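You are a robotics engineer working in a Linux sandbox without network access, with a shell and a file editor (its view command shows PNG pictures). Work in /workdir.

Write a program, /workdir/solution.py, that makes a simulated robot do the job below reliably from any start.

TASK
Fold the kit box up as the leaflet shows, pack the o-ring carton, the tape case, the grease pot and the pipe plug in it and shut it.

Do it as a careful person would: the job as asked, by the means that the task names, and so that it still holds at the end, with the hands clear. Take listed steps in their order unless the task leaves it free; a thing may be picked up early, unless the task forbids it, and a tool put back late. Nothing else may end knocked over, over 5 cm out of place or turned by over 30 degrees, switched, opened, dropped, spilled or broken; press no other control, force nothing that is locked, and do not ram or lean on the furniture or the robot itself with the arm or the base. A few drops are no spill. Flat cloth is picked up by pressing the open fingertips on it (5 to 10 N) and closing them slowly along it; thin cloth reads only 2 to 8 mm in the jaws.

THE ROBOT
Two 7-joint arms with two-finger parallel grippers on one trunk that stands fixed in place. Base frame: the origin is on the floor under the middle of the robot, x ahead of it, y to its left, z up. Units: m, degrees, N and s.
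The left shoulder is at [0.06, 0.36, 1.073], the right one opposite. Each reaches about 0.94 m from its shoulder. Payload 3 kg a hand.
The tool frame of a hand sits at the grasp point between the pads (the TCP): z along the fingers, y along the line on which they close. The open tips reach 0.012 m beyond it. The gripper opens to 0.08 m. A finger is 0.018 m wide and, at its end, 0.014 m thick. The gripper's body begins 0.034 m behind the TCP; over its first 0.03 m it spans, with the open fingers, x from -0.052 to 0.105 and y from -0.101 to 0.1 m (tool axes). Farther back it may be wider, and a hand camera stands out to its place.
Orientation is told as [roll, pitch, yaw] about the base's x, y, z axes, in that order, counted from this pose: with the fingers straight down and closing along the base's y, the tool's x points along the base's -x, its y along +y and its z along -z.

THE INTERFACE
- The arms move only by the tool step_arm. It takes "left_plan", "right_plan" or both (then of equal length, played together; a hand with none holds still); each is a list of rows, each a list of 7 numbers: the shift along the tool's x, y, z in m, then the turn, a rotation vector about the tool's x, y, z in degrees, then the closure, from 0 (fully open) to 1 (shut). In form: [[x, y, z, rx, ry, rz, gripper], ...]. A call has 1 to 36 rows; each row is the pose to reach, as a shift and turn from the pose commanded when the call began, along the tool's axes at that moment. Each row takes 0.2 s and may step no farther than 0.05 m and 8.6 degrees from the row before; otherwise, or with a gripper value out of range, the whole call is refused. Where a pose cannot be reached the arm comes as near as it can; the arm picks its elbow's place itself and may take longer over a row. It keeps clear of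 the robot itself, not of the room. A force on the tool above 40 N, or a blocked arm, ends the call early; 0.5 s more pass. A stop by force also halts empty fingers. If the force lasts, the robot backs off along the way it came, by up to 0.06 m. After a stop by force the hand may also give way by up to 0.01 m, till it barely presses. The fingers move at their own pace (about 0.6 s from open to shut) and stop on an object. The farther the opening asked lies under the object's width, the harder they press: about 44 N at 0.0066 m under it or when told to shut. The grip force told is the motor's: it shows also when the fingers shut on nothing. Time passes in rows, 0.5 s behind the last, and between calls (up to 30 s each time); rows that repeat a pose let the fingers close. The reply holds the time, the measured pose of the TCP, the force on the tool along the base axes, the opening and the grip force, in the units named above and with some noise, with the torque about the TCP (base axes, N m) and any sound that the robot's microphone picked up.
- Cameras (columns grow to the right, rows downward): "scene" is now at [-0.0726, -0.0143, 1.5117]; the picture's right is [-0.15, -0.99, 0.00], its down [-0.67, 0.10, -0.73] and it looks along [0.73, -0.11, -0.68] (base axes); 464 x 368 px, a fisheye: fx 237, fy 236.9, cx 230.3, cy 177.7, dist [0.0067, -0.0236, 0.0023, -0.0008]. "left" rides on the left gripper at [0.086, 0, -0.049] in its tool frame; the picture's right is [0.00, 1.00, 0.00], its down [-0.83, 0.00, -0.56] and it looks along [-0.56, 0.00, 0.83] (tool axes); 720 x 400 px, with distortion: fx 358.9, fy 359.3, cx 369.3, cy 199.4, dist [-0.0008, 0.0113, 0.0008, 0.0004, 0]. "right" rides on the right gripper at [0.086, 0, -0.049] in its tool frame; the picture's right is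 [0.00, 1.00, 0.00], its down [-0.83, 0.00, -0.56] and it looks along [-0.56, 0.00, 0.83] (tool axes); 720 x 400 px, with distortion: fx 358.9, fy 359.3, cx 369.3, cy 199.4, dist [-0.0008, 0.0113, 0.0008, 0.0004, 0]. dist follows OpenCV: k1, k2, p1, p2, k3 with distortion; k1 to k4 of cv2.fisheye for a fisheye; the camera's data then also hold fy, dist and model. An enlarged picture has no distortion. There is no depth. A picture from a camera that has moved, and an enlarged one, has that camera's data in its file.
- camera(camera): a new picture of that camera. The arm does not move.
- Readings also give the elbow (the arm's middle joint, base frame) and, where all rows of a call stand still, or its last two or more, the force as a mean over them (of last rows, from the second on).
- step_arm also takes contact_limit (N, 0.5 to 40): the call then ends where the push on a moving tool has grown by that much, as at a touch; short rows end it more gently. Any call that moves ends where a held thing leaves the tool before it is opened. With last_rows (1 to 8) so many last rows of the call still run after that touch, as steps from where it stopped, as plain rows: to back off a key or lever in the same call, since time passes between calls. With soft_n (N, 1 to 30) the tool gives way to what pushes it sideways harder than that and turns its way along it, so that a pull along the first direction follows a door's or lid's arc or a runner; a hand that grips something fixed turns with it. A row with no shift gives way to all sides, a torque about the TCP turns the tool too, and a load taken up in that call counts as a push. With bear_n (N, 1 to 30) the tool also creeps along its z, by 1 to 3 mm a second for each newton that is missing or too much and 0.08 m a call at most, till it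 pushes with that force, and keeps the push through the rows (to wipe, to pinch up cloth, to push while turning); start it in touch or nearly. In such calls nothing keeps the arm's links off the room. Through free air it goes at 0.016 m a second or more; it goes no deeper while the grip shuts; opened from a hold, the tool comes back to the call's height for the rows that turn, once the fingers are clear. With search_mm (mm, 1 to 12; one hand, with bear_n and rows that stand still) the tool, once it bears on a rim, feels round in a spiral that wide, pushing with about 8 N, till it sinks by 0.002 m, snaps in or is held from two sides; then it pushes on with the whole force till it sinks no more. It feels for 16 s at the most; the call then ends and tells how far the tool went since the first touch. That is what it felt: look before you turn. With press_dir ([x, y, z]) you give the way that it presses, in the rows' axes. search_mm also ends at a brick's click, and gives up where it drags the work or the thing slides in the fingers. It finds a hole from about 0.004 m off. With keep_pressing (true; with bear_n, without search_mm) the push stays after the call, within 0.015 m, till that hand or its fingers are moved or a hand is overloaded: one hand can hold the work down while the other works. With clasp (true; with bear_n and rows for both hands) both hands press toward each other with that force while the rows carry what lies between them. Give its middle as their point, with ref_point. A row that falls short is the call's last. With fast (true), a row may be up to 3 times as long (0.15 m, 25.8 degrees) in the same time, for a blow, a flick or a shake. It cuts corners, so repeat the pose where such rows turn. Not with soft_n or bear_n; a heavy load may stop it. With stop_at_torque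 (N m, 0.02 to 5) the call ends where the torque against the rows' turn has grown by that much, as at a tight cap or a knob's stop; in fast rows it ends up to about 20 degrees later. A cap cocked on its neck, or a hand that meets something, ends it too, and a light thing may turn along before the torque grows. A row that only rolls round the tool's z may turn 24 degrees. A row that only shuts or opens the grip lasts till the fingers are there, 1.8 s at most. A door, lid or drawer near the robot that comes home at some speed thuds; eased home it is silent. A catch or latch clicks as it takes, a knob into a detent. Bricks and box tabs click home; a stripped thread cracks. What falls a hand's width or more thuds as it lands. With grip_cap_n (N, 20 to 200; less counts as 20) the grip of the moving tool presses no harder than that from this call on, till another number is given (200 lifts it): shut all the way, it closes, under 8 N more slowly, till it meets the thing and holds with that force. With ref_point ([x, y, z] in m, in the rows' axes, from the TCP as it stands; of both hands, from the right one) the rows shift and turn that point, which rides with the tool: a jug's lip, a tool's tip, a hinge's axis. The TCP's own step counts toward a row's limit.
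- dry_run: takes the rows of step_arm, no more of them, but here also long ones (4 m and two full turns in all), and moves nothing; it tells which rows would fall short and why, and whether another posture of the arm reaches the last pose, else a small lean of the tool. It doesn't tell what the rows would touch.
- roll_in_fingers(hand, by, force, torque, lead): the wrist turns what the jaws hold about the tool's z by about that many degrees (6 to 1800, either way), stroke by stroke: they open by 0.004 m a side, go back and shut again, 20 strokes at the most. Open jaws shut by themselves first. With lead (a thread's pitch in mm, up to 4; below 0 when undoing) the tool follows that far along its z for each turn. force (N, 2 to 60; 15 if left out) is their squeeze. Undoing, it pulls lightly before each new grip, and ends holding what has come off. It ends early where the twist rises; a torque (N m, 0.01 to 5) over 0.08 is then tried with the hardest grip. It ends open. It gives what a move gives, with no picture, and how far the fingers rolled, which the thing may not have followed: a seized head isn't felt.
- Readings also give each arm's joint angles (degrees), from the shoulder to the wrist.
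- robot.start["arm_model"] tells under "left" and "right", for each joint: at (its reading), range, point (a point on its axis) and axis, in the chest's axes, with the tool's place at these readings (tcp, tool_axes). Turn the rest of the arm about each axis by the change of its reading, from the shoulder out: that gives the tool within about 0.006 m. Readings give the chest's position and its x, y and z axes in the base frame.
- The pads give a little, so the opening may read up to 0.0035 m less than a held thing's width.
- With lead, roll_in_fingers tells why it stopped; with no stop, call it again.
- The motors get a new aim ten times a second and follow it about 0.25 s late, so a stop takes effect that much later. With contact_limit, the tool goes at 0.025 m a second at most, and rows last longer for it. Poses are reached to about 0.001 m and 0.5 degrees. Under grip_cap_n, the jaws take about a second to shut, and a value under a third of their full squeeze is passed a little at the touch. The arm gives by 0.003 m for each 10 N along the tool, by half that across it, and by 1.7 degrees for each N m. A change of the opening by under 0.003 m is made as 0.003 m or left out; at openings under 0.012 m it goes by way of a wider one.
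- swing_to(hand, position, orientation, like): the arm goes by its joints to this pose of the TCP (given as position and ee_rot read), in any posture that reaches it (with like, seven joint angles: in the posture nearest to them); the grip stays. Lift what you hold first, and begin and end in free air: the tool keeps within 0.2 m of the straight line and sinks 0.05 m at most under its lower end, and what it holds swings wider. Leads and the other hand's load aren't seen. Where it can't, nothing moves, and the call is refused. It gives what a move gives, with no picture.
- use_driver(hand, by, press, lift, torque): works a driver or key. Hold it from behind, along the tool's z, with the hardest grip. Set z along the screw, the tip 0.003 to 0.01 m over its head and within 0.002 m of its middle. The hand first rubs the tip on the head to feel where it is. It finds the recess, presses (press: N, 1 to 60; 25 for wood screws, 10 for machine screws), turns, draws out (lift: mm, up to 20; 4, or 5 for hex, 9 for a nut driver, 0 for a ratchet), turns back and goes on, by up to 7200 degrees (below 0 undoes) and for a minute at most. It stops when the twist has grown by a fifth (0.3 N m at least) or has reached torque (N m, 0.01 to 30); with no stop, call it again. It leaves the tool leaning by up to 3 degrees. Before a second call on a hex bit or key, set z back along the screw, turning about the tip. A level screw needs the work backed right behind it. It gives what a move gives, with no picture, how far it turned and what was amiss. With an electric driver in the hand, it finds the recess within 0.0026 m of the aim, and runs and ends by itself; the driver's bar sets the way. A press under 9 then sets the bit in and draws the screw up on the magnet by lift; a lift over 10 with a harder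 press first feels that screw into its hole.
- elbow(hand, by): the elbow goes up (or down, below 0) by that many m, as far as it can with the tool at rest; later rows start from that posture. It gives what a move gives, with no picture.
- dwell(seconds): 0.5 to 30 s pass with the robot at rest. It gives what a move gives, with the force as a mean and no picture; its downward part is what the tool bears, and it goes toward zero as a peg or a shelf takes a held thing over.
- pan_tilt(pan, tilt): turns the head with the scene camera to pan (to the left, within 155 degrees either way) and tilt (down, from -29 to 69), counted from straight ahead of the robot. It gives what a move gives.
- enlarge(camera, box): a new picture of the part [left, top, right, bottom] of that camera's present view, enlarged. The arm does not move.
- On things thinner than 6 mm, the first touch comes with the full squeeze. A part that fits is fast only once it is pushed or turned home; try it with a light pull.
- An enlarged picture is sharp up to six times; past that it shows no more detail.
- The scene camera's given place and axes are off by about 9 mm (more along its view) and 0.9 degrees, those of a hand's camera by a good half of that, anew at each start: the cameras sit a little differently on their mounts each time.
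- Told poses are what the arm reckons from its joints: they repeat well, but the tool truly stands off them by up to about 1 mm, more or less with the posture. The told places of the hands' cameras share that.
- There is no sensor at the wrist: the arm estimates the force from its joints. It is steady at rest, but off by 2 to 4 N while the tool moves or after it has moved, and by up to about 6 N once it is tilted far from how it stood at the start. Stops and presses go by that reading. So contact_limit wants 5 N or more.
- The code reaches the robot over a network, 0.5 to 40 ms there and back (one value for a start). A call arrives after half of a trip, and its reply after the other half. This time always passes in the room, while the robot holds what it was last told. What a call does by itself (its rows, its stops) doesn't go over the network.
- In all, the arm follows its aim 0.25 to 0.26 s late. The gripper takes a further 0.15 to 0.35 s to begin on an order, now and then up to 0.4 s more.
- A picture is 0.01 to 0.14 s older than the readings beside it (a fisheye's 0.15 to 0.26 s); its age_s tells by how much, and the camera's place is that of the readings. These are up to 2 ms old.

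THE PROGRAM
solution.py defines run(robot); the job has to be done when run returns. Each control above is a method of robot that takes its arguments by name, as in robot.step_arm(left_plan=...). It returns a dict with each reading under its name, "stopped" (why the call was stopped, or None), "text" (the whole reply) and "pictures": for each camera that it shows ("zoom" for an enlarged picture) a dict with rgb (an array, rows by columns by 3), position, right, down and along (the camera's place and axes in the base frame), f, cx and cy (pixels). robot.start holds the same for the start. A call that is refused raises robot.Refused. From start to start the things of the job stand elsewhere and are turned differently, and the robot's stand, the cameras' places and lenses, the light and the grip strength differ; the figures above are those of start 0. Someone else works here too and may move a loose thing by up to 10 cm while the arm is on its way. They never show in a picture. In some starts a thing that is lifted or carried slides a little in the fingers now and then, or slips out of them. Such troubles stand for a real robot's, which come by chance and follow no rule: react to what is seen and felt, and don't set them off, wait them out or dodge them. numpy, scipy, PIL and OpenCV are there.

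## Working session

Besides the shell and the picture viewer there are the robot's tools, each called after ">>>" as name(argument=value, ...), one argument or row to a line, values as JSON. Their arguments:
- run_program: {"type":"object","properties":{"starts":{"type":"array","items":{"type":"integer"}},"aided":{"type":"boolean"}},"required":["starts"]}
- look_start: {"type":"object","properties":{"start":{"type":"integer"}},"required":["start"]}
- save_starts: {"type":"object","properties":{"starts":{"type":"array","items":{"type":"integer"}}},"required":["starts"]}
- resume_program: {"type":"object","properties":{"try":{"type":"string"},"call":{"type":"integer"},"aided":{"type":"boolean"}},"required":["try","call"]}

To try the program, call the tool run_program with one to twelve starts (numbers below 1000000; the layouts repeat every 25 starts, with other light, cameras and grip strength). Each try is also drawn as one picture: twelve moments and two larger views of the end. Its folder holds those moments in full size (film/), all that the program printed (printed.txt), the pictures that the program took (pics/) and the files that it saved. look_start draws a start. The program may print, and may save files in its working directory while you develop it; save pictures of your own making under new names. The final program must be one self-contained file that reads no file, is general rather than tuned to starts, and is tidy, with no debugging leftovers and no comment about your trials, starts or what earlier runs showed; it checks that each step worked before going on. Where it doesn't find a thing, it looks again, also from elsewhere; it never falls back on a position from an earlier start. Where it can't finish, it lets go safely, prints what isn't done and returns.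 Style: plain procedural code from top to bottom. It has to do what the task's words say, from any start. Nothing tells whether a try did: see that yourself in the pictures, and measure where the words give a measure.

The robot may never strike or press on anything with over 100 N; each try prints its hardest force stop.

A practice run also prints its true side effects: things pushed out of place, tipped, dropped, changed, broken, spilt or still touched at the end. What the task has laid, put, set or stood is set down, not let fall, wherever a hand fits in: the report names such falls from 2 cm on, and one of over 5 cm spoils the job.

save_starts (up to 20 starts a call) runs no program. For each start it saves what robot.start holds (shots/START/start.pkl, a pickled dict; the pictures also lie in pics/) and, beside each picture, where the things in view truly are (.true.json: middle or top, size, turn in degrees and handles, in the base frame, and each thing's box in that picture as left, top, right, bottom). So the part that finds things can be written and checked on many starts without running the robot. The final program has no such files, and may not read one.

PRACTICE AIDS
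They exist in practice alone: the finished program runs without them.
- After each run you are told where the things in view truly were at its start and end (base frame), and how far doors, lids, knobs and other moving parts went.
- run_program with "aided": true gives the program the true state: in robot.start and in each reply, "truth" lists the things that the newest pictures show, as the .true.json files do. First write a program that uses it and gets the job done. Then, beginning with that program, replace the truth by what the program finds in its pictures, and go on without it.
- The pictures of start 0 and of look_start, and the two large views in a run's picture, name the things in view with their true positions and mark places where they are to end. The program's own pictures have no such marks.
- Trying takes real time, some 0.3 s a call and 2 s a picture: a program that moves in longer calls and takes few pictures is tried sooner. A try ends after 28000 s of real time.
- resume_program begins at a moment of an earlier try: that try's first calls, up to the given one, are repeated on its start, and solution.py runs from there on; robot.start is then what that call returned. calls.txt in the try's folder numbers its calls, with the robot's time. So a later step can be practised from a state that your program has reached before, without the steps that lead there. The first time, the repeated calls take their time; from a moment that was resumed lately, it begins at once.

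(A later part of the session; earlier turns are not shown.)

```bash
cd /workdir && ls && cat core.py
```

```text
__pycache__
clash.py
core.py
dbg.py
dev.py
e1.py
fake.py
fold.py
geo.py
kin.py
last.sh
lib0.py
maps.py
mk.sh
mk2.sh
pics
runs
shots
solution.py
start0
steps.py
t.py
v
vt.py
import numpy as np
import cv2
from scipy.spatial.transform import Rotation

TABLE = 760.0
HANDS = ("left", "right")
DOWN = np.diag([-1.0, 1.0, -1.0])
S = {"aim": {}, "queue": {"left": [], "right": []}, "frame": np.zeros(3)}


class Trouble(Exception):
    """A step did not work."""


def sin(a):
    return np.sin(np.radians(a))


def cos(a):
    return np.cos(np.radians(a))


def turned(xy, a):
    xy = np.asarray(xy, float)
    return xy @ np.array([[cos(a), sin(a)], [-sin(a), cos(a)]])


def pose(uv, w, yaw, lean=(0, 0), gap=80):
    """Fingertip place, turn about the upright, lean of the hand's body, opening."""
    return np.array([uv[0], uv[1], w, yaw, lean[0], lean[1], gap], float)


def to_base(p):
    x, y, a = S["frame"]
    return pose(turned(p[:2], a) + (x, y), p[2], p[3] + a, turned(p[4:6], a), p[6])


def to_frame(p):
    x, y, a = S["frame"]
    return pose(turned(p[:2] - (x, y), -a), p[2], p[3] - a, turned(p[4:6], -a), p[6])


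def tool(p):
    """TCP (m) and tool axes of a pose in the base frame."""
    lean = Rotation.from_rotvec([-p[5], p[4], 0], degrees=True)
    axes = (lean * Rotation.from_euler("z", p[3], degrees=True)).as_matrix() @ DOWN
    return (p[:3] + (0, 0, TABLE) - 12 * axes[:, 2]) / 1000, axes


def measured(hand, near_yaw):
    reply = S["reply"]
    turn = Rotation.from_euler("xyz", reply[hand + "_ee_rot"], degrees=True)
    up = turn.apply([0, 0, 1])
    lean = up[:2] * np.degrees(np.arccos(min(up[2], 1))) / max(np.hypot(*up[:2]), 1e-9)
    flat = Rotation.from_rotvec([lean[1], -lean[0], 0], degrees=True) * turn
    yaw = near_yaw + (flat.as_euler("zyx", degrees=True)[0] - near_yaw + 180) % 360 - 180
    tip = np.array(reply[hand + "_position"]) * 1000 - 12 * up
    return pose(tip, tip[2] - TABLE, yaw, lean, reply[hand + "_grip_width"] * 1000)


def at(hand):
    """The last pose planned for a hand, in the working frame."""
    return to_frame((S["queue"][hand] or [S["aim"][hand]])[-1])


def to(hand, goal, step=40, turn=8.3):
    """Plan a straight move in rows of at most step mm and turn degrees."""
    start = at(hand)
    d = goal - start
    n = max(np.linalg.norm(d[:3]) / step, np.linalg.norm(d[3:6]) / turn, 1)
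    n = int(np.ceil(n - 1e-6))
    for k in range(1, n + 1):
        row = start + d * k / n
        row[6] = goal[6]
        S["queue"][hand].append(to_base(row))


def shift(hand, uv=(0, 0), w=None, gap=None, step=40):
    p = at(hand)
    p[:2] += uv
    p[2] = p[2] if w is None else w
    p[6] = p[6] if gap is None else gap
    to(hand, p, step)


def stay(hand, rows=1):
    S["queue"][hand] += [to_base(at(hand))] * rows


def sync():
    rows = max(len(q) for q in S["queue"].values())
    for hand in HANDS:
        stay(hand, rows - len(S["queue"][hand]))


def play(**options):
    """Run the planned rows; tells whether they all ran."""
    hands = [h for h in HANDS if S["queue"][h]]
    sync()
    queue, S["queue"] = S["queue"], {h: [] for h in HANDS}
    while queue[HANDS[0]]:
        n = min(36, len(queue[HANDS[0]]))
        for hand in hands:
            while max(abs(p[3] - S["aim"][hand][3]) for p in queue[hand][:n]) > 160:
                n -= 1
        plans = {}
        for hand in hands:
            origin, axes = tool(S["aim"][hand])
            plans[hand + "_plan"] = []
            for p in queue[hand][:n]:
                tcp, goal = tool(p)
                turn = Rotation.from_matrix(axes.T @ goal).as_rotvec(degrees=True)
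                row = [*(axes.T @ (tcp - origin)), *turn, np.clip(1 - p[6] / 80, 0, 1)]
                plans[hand + "_plan"].append([float(x) for x in row])
        reply = call("step_arm", **plans, **options)
        for hand in hands:
            S["aim"][hand] = queue[hand][n - 1]
        if reply["stopped"] or "out of reach" in reply["text"]:
            for hand in HANDS:
                S["aim"][hand] = np.append(measured(hand, S["aim"][hand][3])[:6], S["aim"][hand][6])
            return False
        queue = {h: q[n:] for h, q in queue.items()}
    return True
```

```bash
cd /workdir && cat fold.py && cat dbg.py && cat mk2.sh last.sh && cat e1.py
```

```text
def over(hand, goal, height=85):
    """Plan up, across and down to a little above the goal."""
    if at(hand)[2] < height - 1:
        shift(hand, w=height, step=35)
    above = goal.copy()
    above[2] = max(height, goal[2])
    to(hand, above, 45)


def press(hand, goal, newton):
    """Plan to come down on flat card and bear on it."""
    touch = 3 + 9 * sin(np.hypot(*goal[4:6]))
    p = goal.copy()
    p[2] = touch + 12
    to(hand, p, 35)
    p[2] = touch + 4
    to(hand, p, 8)
    p[2] = touch - newton / 2.6
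    to(hand, p, 2.6)


def pry_pose(crease, out, yaw, x, w, gap=80):
    """The open hand with the lower corner of its outer pad at x, w from the crease."""
    return pose(np.add(crease, np.multiply(out, x - gap / 2)), w + 1.6, yaw, np.multiply(out, 184 / gap), gap)


def pry(hand, crease, out, length, yaw, top=62):
    """Plan to raise a flat panel's edge off the table with the outer pad, in two strokes."""
    def corner(x, w, step=4, gap=80):
        to(hand, pry_pose(crease, out, yaw, x, w, gap), step)
    corner(length + 6, 10, 35)
    corner(length + 6, -0.7)
    corner(length - 6.5, -0.4)
    stay(hand)
    for a in np.linspace(5, 26, 5):
        corner((length - 6.5) * cos(a), 0.7 + (length - 6.5) * sin(a), 6)
    stay(hand)
    if DEBUG: go('pry1')
    corner(length - 2, 9, 7)
    corner(length + 6, 4, 7)
    corner(length + 6, -0.2, 6)
    corner(length - 5, 0.1)
    stay(hand)
    for a in np.linspace(12, top, 8):
        squeeze = np.interp(a, [25, 55], [5, 1])
        corner(length * cos(a) - squeeze, length * (sin(a) - sin(6)) - np.interp(a, [30, 60], [0, 3]), 8)
    stay(hand, 2)
    if DEBUG: go('pry2')


def ramp_pose(crease, out, length, yaw, lean, a, back=0):
    """A finger's narrow side behind a panel that stands at the angle a."""
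    depth = np.interp(a, [40, 90], [9, 12])
    along = max(a, 90 - lean)
    x = length * cos(a) + 1.5 * sin(a) - depth * cos(along)
    w = 1.5 + length * sin(a) - 1.5 * cos(a) - depth * sin(along)
    if a < 90:
        w = max(w, 1 + 18 * sin(lean))
    return pose(np.add(crease, np.multiply(out, x + 9 * cos(lean) + back)), w - 9 * sin(lean), yaw,
                np.multiply(out, lean), 0)


def fold_over(hand, crease, out, length, yaw, lean, last, seconds):
    def behind(a, back=0):
        return ramp_pose(crease, out, length, yaw, lean, a, back)
    over(hand, behind(22, 10), 60)
    to(hand, behind(22, 10), 30)
    to(hand, behind(22), 7)
    for a in [*np.linspace(31, 130, 12), *np.linspace(130, last, int((last - 130) / 5) + 1)[1:]]:
        to(hand, behind(a))
    stay(hand, int(seconds * 5))
    if DEBUG: go('folded')
    for a in np.linspace(last, 95, 5)[1:]:
        to(hand, behind(a))
    shift(hand, np.multiply(out, 22), w=45, step=15)
    shift(hand, w=85)


def fold_panel(holder, hold, hand, crease, out, length, pry_yaw, yaw, lean, last):
    over(holder, hold)
    over(hand, pry_pose(crease, out, pry_yaw, length + 6, 0))
    go('above')
    locate()
    press(holder, hold, 22)
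    stay(holder)
    sync()
    pry(hand, crease, out, length, pry_yaw)
    to(hand, pry_pose(crease, out, pry_yaw, length * cos(40), length * sin(40) - 8), 10)
    to(hand, pry_pose(crease, out, pry_yaw, length + 6, 14), 10)
    fold_over(hand, crease, out, length, yaw, lean, last, 3)
    sync()
    shift(holder, w=85)
    go('done')


def side_walls():
    fold_panel("right", pose((26, -42), 0, 90, (0, -10), 60), "left", (-26, 86.5), (0, 1), 47.8, 0, 90, 22, 170)
    need('right side', 65)
    fold_panel("left", pose((-26, 40), 0, -90, (0, 20), 60), "right", (32, -86.5), (0, -1), 47.8, 180, 90, 8, 170)
    need('left side', 65)


def ear_pose(su, sv, a, back=0):
    """The outer finger behind an ear that stands at the angle a."""
    along = np.array([su * cos(a), -sv * sin(a)])
    normal = np.array([su * sin(a), sv * cos(a)])
    reach = 1.5 + 9 * abs(normal[0]) + 7 * abs(normal[1]) + back
    u, v = np.array([73.2 * su, 86.5 * sv]) + np.interp(a, [60, 120], [42, 36]) * along + reach * normal
    return pose((u, v - sv * 25), np.interp(a, [60, 115], [9, 28]), 180, gap=36)


def fold_ear(hand, su, sv):
    over(hand, ear_pose(su, sv, -36, 8), 72)
    to(hand, ear_pose(su, sv, -36, 8), 25)
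    for a in np.linspace(-36, 170, 14):
        to(hand, ear_pose(su, sv, a), 14)
        if DEBUG and 20 < a < 30: stay(hand, 2); go('ear27')
    stay(hand, 6)
    if DEBUG: go('ear')
    for a in (140, 110, 80):
        p = ear_pose(su, sv, a, 4)
        p[2] = 28
        to(hand, p, 30)
    shift(hand, w=72, step=30)
    if DEBUG: go('up')


def ears():
    hold = pose((-235, 0), 0, 0)
    over("left", hold)
    over("right", ear_pose(1, -1, -36, 8), 72)
    go('ears')
    locate()
    press("left", hold, 19)
    sync()
    for su, sv in ((1, -1), (1, 1), (-1, 1), (-1, -1)):
        fold_ear("right", su, sv)
    over("right", pose((20, -90), 0, 180, gap=36), 72)
    shift("right", w=30, step=25)
    shift("right", (0, 22), step=8)
    stay("right", 3)
    if DEBUG: go('tap')
    shift("right", (0, -16), step=8)
    shift("right", w=72, step=30)
    sync()
    shift("left", w=85)
    go('ears done')


def chain_pose(x, w, lean, gap):
    """The hand across the front wall, the outer corner of its inner finger at x, w."""
    half = gap / 2 + 14
    return pose((x + half * cos(lean), -45), w - half * sin(lean), 90, (lean, 0), gap)


def pitched(angle, gap=0):
    arm = turned((41.5, 24), angle)
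    return pose((arm[0] - 76.5, 86.5), arm[1], 0, (-10 - angle, 0), gap)


def front_wall():
    grip = pitched(0, 44)
    grip[1] += 4
    over("left", grip)
    over("right", chain_pose(190, 18, 15, 0))
    go('front')
    locate()
    to("left", grip, 25)
    to("right", chain_pose(190, 18, 15, 0), 25)
    stay("left")
    to("left", pitched(0))
    stay("left", 4)
    if DEBUG: go('pinched')
    to("left", pitched(8), turn=3)
    stay("left")
    go('pitched')
    def chain(a):
        lean = np.interp(a, [60, 90], [15, 0])
        along = max(a, 90 - lean)
        depth = np.interp(a, [20, 50, 90], [16, 14, 11])
        return chain_pose(76.5 + 103 * cos(a) + 1.5 * sin(a) - depth * cos(along),
                          1.5 + 103 * sin(a) - 1.5 * cos(a) - depth * sin(along), lean, 0)
    to("right", chain(21), 6)
    sync()
    to("left", pitched(0), turn=3)
    for a in (23, 25, 28):
        to("right", chain(a))
    if DEBUG: go('level')
    for a in np.linspace(35, 90, 9):
        to("right", chain(a))
    if DEBUG: go('upright')
    def roll(a):
        wall = np.interp(a, [40, 70], [91, 87])
        x, w = np.array([76.5, 1.5]) + turned((48, 0), wall) + turned((1.5, 46), a)
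        return chain_pose(x, w, 0, 36)
    to("right", roll(24))
    stay("right", 3)
    for a in np.linspace(24, 88, 7)[1:]:
        to("right", roll(a))
        if DEBUG and 40 < a < 50: stay("right"); go('roll45')
    stay("right")
    if DEBUG: go('flat'); snap()
    for a in np.linspace(8, 45, 5):
        x, w = np.array([72, 50]) + turned((-25, 1.5), a)
        to("right", chain_pose(x - 14, w, 0, 36))
    if DEBUG: stay("right"); go('45')
    shift("right", w=20, step=5)
    if DEBUG: go('straddle')
    shift("left", gap=44)
    stay("left", 2)
    sync()
    to("right", pose((72.7, -45), 20, 90, gap=0), 5)
    stay("right", 8)
    go('shut')
    shift("left", w=85)
    sync()
    shift("right", (60, 0), step=15)
    stay("right")
    shift("right", gap=40)
    stay("right", 3)
    shift("right", w=85)
    go('front done')
    S["frame"][:2] += turned((60, 0), S["frame"][2])
    need('inner wall', 80)


def seat_tabs():
    over("right", pose((72.7, 0), 60, 180), 75)
    go('tabs')
    locate()
    to("right", pose((72.7, 0), 56, 180), 12)
    for w in (50, 47, 44, 42):
        to("right", pose((72.7, 0), w, 180), 2.5)
        stay("right", 2)
        go(f'w{w}')
    shift("right", w=75, step=15)
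    go('seated')


def wings():
    fold_panel("right", pose((-175, -50), 0, 90, (0, -10), 50), "left", (-230, 82), (0, 1), 40, 0, -90, 15, 174)
    need('right lid wing', 88)
    fold_panel("left", pose((-228, 45), 0, -90, (0, 18), 40), "right", (-183, -82), (0, -1), 40, 180, 90, 8, 174)
    need('left lid wing', 88)


def flap():
    hold = pose((-148, -54), 0, 90, (0, -5), 80)
    crease, out = (-267.5, 40), (-1, 0)
    def pad(a):
        depth = np.interp(a, [60, 90], [8, 11])
        along = max(a, 90)
        x, w = turned((40, -1.5), a) - turned((depth, 0), along)
        return pry_pose(crease, out, -90, x, w + 1.5)
    over("right", hold)
    over("left", pry_pose(crease, out, -90, 46, 0))
    go('above')
    locate()
    press("right", hold, 22)
    stay("right")
    sync()
    pry("left", crease, out, 40, -90)
    for a in np.linspace(72, 153, 10):
        to("left", pad(a))
    stay("left", 6)
    if DEBUG: go('folded')
    for a in np.linspace(153, 72, 5)[1:]:
        to("left", pad(a))
    shift("left", w=85)
    sync()
    shift("right", w=85)
    go('flap done')
    need('lid flap', 55)


def lid_corner(back, lid, radius=143):
    """Where a point of the lid's middle plane is for these two crease angles."""
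    return np.array([-76.5 - 48 * cos(back) - radius * cos(back + lid), 1.5 + 48 * sin(back) + radius * sin(back + lid)])


def wall_grip(gap, pitch=0):
    x, w = turned((-33, 26), -pitch)
    return pose((78 + x, -86.5), w + pitch / 9, 180, (17 + pitch, 0), gap)


def hold_wall():
    over("right", wall_grip(36))
    to("right", wall_grip(36), 25)
    stay("right")
    to("right", wall_grip(0))
    stay("right", 6)


def lid_pose(wall, total, radius, lean, back=0):
    """The open left hand with the corner of one finger on the outside of the lid."""
    x, w = lid_corner(wall, total - wall, radius)
    x -= 1.5 * sin(total) + back
    w -= 1.5 * cos(total)
    return pose((x - 9 * cos(lean), -110), w - 9 * sin(lean), 0, (-lean, 0))


def raise_lid():
    """Plan to push the lid up with the side of the left hand, and then the back wall home with a finger."""
    for total in np.linspace(30, 90, 9):
        lean = np.interp(total, [30, 70], [8, 18])
        x, w = lid_corner(total * 0.9, total * 0.1)
        below = np.interp(total, [30, 90], [78, 100])
        to("left", pose((x - 33 * cos(lean) + (below - 33 * sin(lean)) * np.tan(np.radians(lean)), -110), w - below, 0, (-lean, 0)), 22)
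        if DEBUG: stay("left"); go(f'ramp {total}')
    for wall in (80, 86, 92):
        to("left", lid_pose(wall, np.interp(wall, [74, 92], [92, 120]), 42, 18), 12)


def flap_grip(total, lean, gap=0, out=20, slide=0):
    bend = min(total / 4, 7)
    x, w = lid_corner(total - bend, bend) + out * np.array([sin(lean), cos(lean)])
    return pose((x + slide, 40), w, -90, (lean, 0), gap)


def back_wall():
    def lift(total, lean):
        slide = np.interp(total, [45, 92], [0, -70])
        to("left", flap_grip(total, lean, slide=slide))
        to("right", wall_grip(0) + (slide, 0, 0, 0, 0, 0, 0))
        sync()
    hold_wall()
    over("left", flap_grip(0, -5, 44))
    to("left", flap_grip(0, -5, 44), 25)
    stay("left")
    to("left", flap_grip(0, -5))
    stay("left", 6)
    go('flap held')
    for total in np.linspace(0, 92, 14)[1:]:
        lift(total, min(0.7 * total - 5, 40))
    stay("left", 10)
    go('lifted')
    for total in np.linspace(92, 45, 8)[1:]:
        lift(total, np.interp(total, [45, 92], [24, 40]))
    to("left", flap_grip(45, 24, 40))
    stay("left", 4)
    to("left", flap_grip(45, 24, 40, 62), 20)
    if DEBUG: go('released')
    to("left", pose((-285, -110), 195, 0))
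    to("left", pose((-285, -110), 20, 0, (-5, 0)), 35)
    raise_lid()
    stay("left", 10)
    go('upright')


def backstop():
    shift("right", gap=30)
    stay("right", 3)
    shift("right", (8, 0), 58, step=25)
    to("right", pose((100, -110), 70, 180, (20, 0)), 25)
    to("right", pose((100, -110), 38, 180, (20, 0)), 25)
    to("right", pose((88, -110), 38, 180, (20, 0)), 5)


def closing(total):
    return lid_pose(90, total, np.interp(total, [120, 160], [42, 85]), 18)


def shut():
    for total in np.linspace(125, 160, 8):
        to("left", closing(total), 8)
    go('lid 70')
    to("right", pose((125, -110), 38, 180, (20, 0)), 15)
    to("right", pose((125, 10), 57, 180, (8, 0)), 30)
    to("right", pose((76, 10), 57, 180, (8, 0)), 7)
    stay("right")
    go('tuck'); snap('right')
    for total in (163, 166, 169):
        to("left", closing(total), 3)
        stay("left")
        go(f'lid {total}')
    to("right", pose((112, 10), 65, 180, (8, 0)), 12)
    sync()
    to("left", closing(184), 3)
    stay("left", 20)
    go('home')
import json, time
np.set_printoptions(precision=1,suppress=True,linewidth=200)
JOINTS=True
LOG=open('log.txt','w')
def log(*a): print(*a,file=LOG); LOG.flush()
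def truth(): return {t['name'].replace('kit box ',''):t for t in S['reply'].get('truth',[])}
def ang(n): return S.setdefault('ang',{}).get(n,0)
def short(n): return ''.join(w[0] for w in n.split()).upper() if ' ' in n else n
def force(h): return np.append(turned(S['reply'][h+'_contact_force'][:2],-S['frame'][2]),S['reply'][h+'_contact_force'][2])
def call(name,**kw):
    r=getattr(S['robot'],name)(**kw); S['n']=S.get('n',0)+1
    if 't' in r: S['reply']=r
    elif 'truth' in r: S['reply']=dict(S['reply'],truth=r['truth'])
    for n,t in truth().items():
        if 'now' in t: S.setdefault('ang',{})[n]=t['now']
    if name=='step_arm':
        S['last']=[h for h in HANDS if h+'_plan' in kw]
        for l in r['text'].split('\n'):
            if not l.startswith(('t:','left_','right_','chest','head','left joints allow','right joints allow','stop')): log('   !',S['n'],l[:230])
        with open('joints.txt','a') as f: f.write(json.dumps([S['n']]+[r[h+'_joint angles'] for h in HANDS])+'\n')
        if r['stopped']: log('   STOP',S['n'],str(r['stopped'])[:200])
    return r
def keep():
    d={'aim':{h:S['aim'][h].tolist() for h in HANDS},'frame':list(map(float,S['frame'])),'n':S.get('n',0),'ang':S.get('ang',{})}
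    with open('states.txt','a') as f: f.write(json.dumps(d)+'\n')
def state(tag=''):
    r=S['reply']; T=truth(); s=f"#{S.get('n',0)} {tag} t={r['t']:.0f}"
    for h in S.get('last',HANDS):
        m=to_frame(measured(h,S['aim'][h][3])); s+=f" {h[0].upper()}{m[:3]} F{force(h).round(0)} g{m[6]:.1f}"+(f" q{np.round(r[h+'_joint angles']).astype(int)[[2,4,5,6]]}" if JOINTS else '')
    s+=' | '+' '.join(f"{short(n)}={t['now']:.0f}" for n,t in sorted(T.items()) if 'now' in t and abs(t['now'])>1.5 and abs(t['now']-S.setdefault('shown',{}).get(n,0))>.7)
    S.setdefault('shown',{}).update({n:t['now'] for n,t in T.items() if 'now' in t})
    if 'kit box' in T:
        k=T['kit box']; c=np.array(k['centre'])*1000
        s+=f" box{to_frame(pose(c,c[2]-760,0))[:3].round(0)} y{k['yaw']-90-S['frame'][2]:.0f} t{k['tilt']}"
    log(s); keep()
DRY=False
def dry_play(tag):
    sync(); Q=S['queue']; S['queue']={h:[] for h in HANDS}
    S.setdefault('real',dict(S['aim'])); n=len(Q['left'])
    idx=list(range(n-1,-1,-3))[::-1]
    for i in range(0,len(idx),24):
        args={}; part=idx[i:i+24]
        for h in HANDS:
            a=S['real'][h]; g=Q[h][part[0]]; up=a.copy(); up[2]=100; ab=g.copy(); ab[2]=max(100,g[2])
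            o,ax=tool(a); args[h+'_plan']=[]
            for p in [up]+[up+(ab-up)*k for k in (.25,.5,.75,1)]+[Q[h][j] for j in part]:
                t,R=tool(p); args[h+'_plan'].append([float(x) for x in [*(ax.T@(t-o)),*Rotation.from_matrix(ax.T@R).as_rotvec(degrees=True),0]])
        S['n']+=1
        try: txt=S['robot'].dry_run(**args)['text']
        except Exception as e: txt='ERR '+str(e)
        if 'every row is in reach' not in txt or 'short' in txt:
            import re
            rows=sorted({int(x) for m in re.findall(r'fall short: row ([0-9, ]+)',txt) for x in m.replace(',',' ').split()})
            bad=[max(k,6) for k in rows if k>4]
            if bad or 'ERR' in txt:
                log(tag,re.sub(r'; (no clear|another)[^)]*','',txt.replace('\n',' '))[:260])
                if bad: j=part[bad[0]-6]; log('    L',to_frame(Q['left'][j]).round(),'R',to_frame(Q['right'][j]).round())
    for h in HANDS:
        if Q[h]: S['aim'][h]=Q[h][-1]
def go(tag='',**kw):
    if DRY: return dry_play(tag)
    ok=play(**kw); state(tag)
    if not ok: raise Trouble(tag)
def begin(robot):
    S['robot']=robot; S['reply']=robot.start
    for h in HANDS: S['aim'][h]=measured(h,0)
    if RESUME:
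        S['n']=RESUME['n']
        if 'aim' in RESUME:
            S['aim']={h:np.array(v) for h,v in RESUME['aim'].items()}; S['frame']=np.array(RESUME['frame']); S['ang']=RESUME['ang']
            assert "fk" in __import__("os").getcwd() or all(np.linalg.norm(measured(h,0)[:3]-S['aim'][h][:3])<25 for h in HANDS),'state mismatch'
        else:
            for h in HANDS:
                p,R=map(np.array,RESUME['cmd'][h]); keepr=S['reply']
                S['reply']={h+'_position':p/1000,h+'_ee_rot':Rotation.from_matrix(R@DOWN).as_euler('xyz',degrees=True),h+'_grip_width':.08*(1-RESUME['grip'][h])}
                S['aim'][h]=measured(h,{'left':-90,'right':70}[h]); S['reply']=keepr
def locate():
    if DRY: return
    T=truth()
    if 'kit box' not in T: call('camera',camera='scene'); T=truth()
    k=T['kit box']; M=[(0,0)]; P=[k['centre'][:2]]
    ref={'back wall':(-76.5,0),'front wall':(76.5,0),'left side':(0,-86.5),'right side':(0,86.5)}
    if abs(T.get('back wall',{'now':9})['now'])<2: ref['lid']=(-124.5,0)
    if 'lid' in ref and abs(T.get('lid',{'now':9})['now'])<2: ref.update({'lid flap':(-267.4,0),'left lid wing':(-196.1,-82),'right lid wing':(-196.1,82)})
    for n,m in ref.items():
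        if n in T: M.append(m); P.append(T[n]['pivot'][:2])
    M=np.array(M)@[1,1j]; P=np.array(P)@[1000,1000j]
    q=np.sum((P-P.mean())*np.conj(M-M.mean())); q/=abs(q); o=P.mean()-q*M.mean()
    S['frame']=np.array([o.real,o.imag,np.degrees(np.angle(q))])
    log('frame',S['frame'],len(M)); keep()
def dproject(c,P):
    P=np.asarray(P,float); d=P-c['position']
    x=d@c['right'];y=d@c['down'];z=d@c['along']; k=c['dist']
    r=np.hypot(x,y); th=np.arctan2(r,z); t2=th*th
    td=th*(1+k[0]*t2+k[1]*t2**2+k[2]*t2**3+k[3]*t2**4)
    return c['f']*td*x/r+c['cx'],c['fy']*td*y/r+c['cy']
SNAPS=[]
def snap(cam='scene',where=(0,0,20),half=45,tag=''):
    if DRY: return
    if cam=='scene':
        c=S.get('scene') or S['robot'].start.get('pictures',{}).get('scene') or call('camera',camera='scene')['pictures']['scene']
        S['scene']=c
        x,y=dproject(c,(to_base(pose(where,where[2],0))[:3]+(0,0,760))/1000)
        im=call('enlarge',camera='scene',box=[int(x-half),int(y-half*.8),int(x+half),int(y+half*.8)])['pictures']['zoom']['rgb']
    else: im=call('camera',camera=cam)['pictures'][cam]['rgb'][::-1,::-1]
    im=np.ascontiguousarray(im[:,:,::-1]); s=min(500/im.shape[1],380/im.shape[0]); im=cv2.resize(im,None,fx=s,fy=s,interpolation=cv2.INTER_AREA)
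    t=np.zeros((380,500,3),np.uint8); t[:im.shape[0],:im.shape[1]]=im
    cv2.putText(t,f"{S['n']} {tag}",(4,18),0,.6,(0,0,255),2); SNAPS.append(t)
    L=SNAPS+[t*0]*(-len(SNAPS)%3)
    cv2.imwrite('snaps.png',np.vstack([np.hstack(L[i:i+3]) for i in range(0,len(L),3)])); keep()
def need(name,lo,hi=200):
    if DRY: return
    if not lo<=ang(name)<=hi: raise Trouble(f'{name} {ang(name)}')
def run(robot):
    begin(robot); t0=time.time()
    try: job()
    except Trouble as e:
        log('TROUBLE',e); S['queue']={h:[] for h in HANDS}; snap()
    log('real',round(time.time()-t0))


def dry(tag,**goal):
    args={}
    for h,g in goal.items():
        a=at(h); up=a.copy(); up[2]=90; ab=g.copy(); ab[2]=90
        o,ax=tool(S['aim'][h]); args[h+'_plan']=[]
        for p in [up]+[up+(ab-up)*k for k in (.25,.5,.75,1)]+[g]:
            t,R=tool(to_base(p)); args[h+'_plan'].append([float(x) for x in [*(ax.T@(t-o)),*Rotation.from_matrix(ax.T@R).as_rotvec(degrees=True),0]])
    try: r=call('dry_run',**args); log(tag,r['text'][:260].replace('\n',' '))
    except Exception as e: log(tag,'ERR',str(e)[:200])
#!/bin/bash
# mk2.sh file [run call]
python3 - "$@" <<'PY'
import sys,json,glob
res=None
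if len(sys.argv)>2:
    f=glob.glob(f'runs/{sys.argv[2]}*/**/states.txt',recursive=True)[0]; n=int(sys.argv[3])
    res=[d for d in map(json.loads,open(f)) if d['n']<=n][-1]; res['n']=n
open('solution.py','w').write(f'RESUME={res!r}\n'+''.join(open(f).read() for f in ('core.py','dbg.py','fold.py',sys.argv[1])))
PY
python3 -m py_compile solution.py
#!/bin/bash
d=$(ls -d runs/* | sort | tail -1); echo $d; f=$(find $d -name log.txt); cat $f; s=$(find $d -name snaps.png); [ -n "$s" ] && cp $s v/snaps.png; tail -5 $d/printed.txt
DEBUG=True
def job():
    locate()
    back_wall()
    to("left", lid_pose(50, 80, 45, 18, 8), 10); stay("left",2); sync()
    backstop(); go('backstop')
    for wall in np.linspace(50, 92, 7)[1:]:
        to("left", lid_pose(wall, np.interp(wall, [42, 92], [90, 120]), 40, 18))
    shut()
    for w in (53,60,75):
        shift('left',w=w,step=3); stay('left',2); go(f'up{w}')
    shift('left',(-130,0),200); sync(); shift('right',(15,-60),150); go('free')
    for k in range(3): call('dwell',seconds=4); state('later'); log(ang('lid'),ang('back wall'))
    snap(where=(0,0,50),half=50)
```

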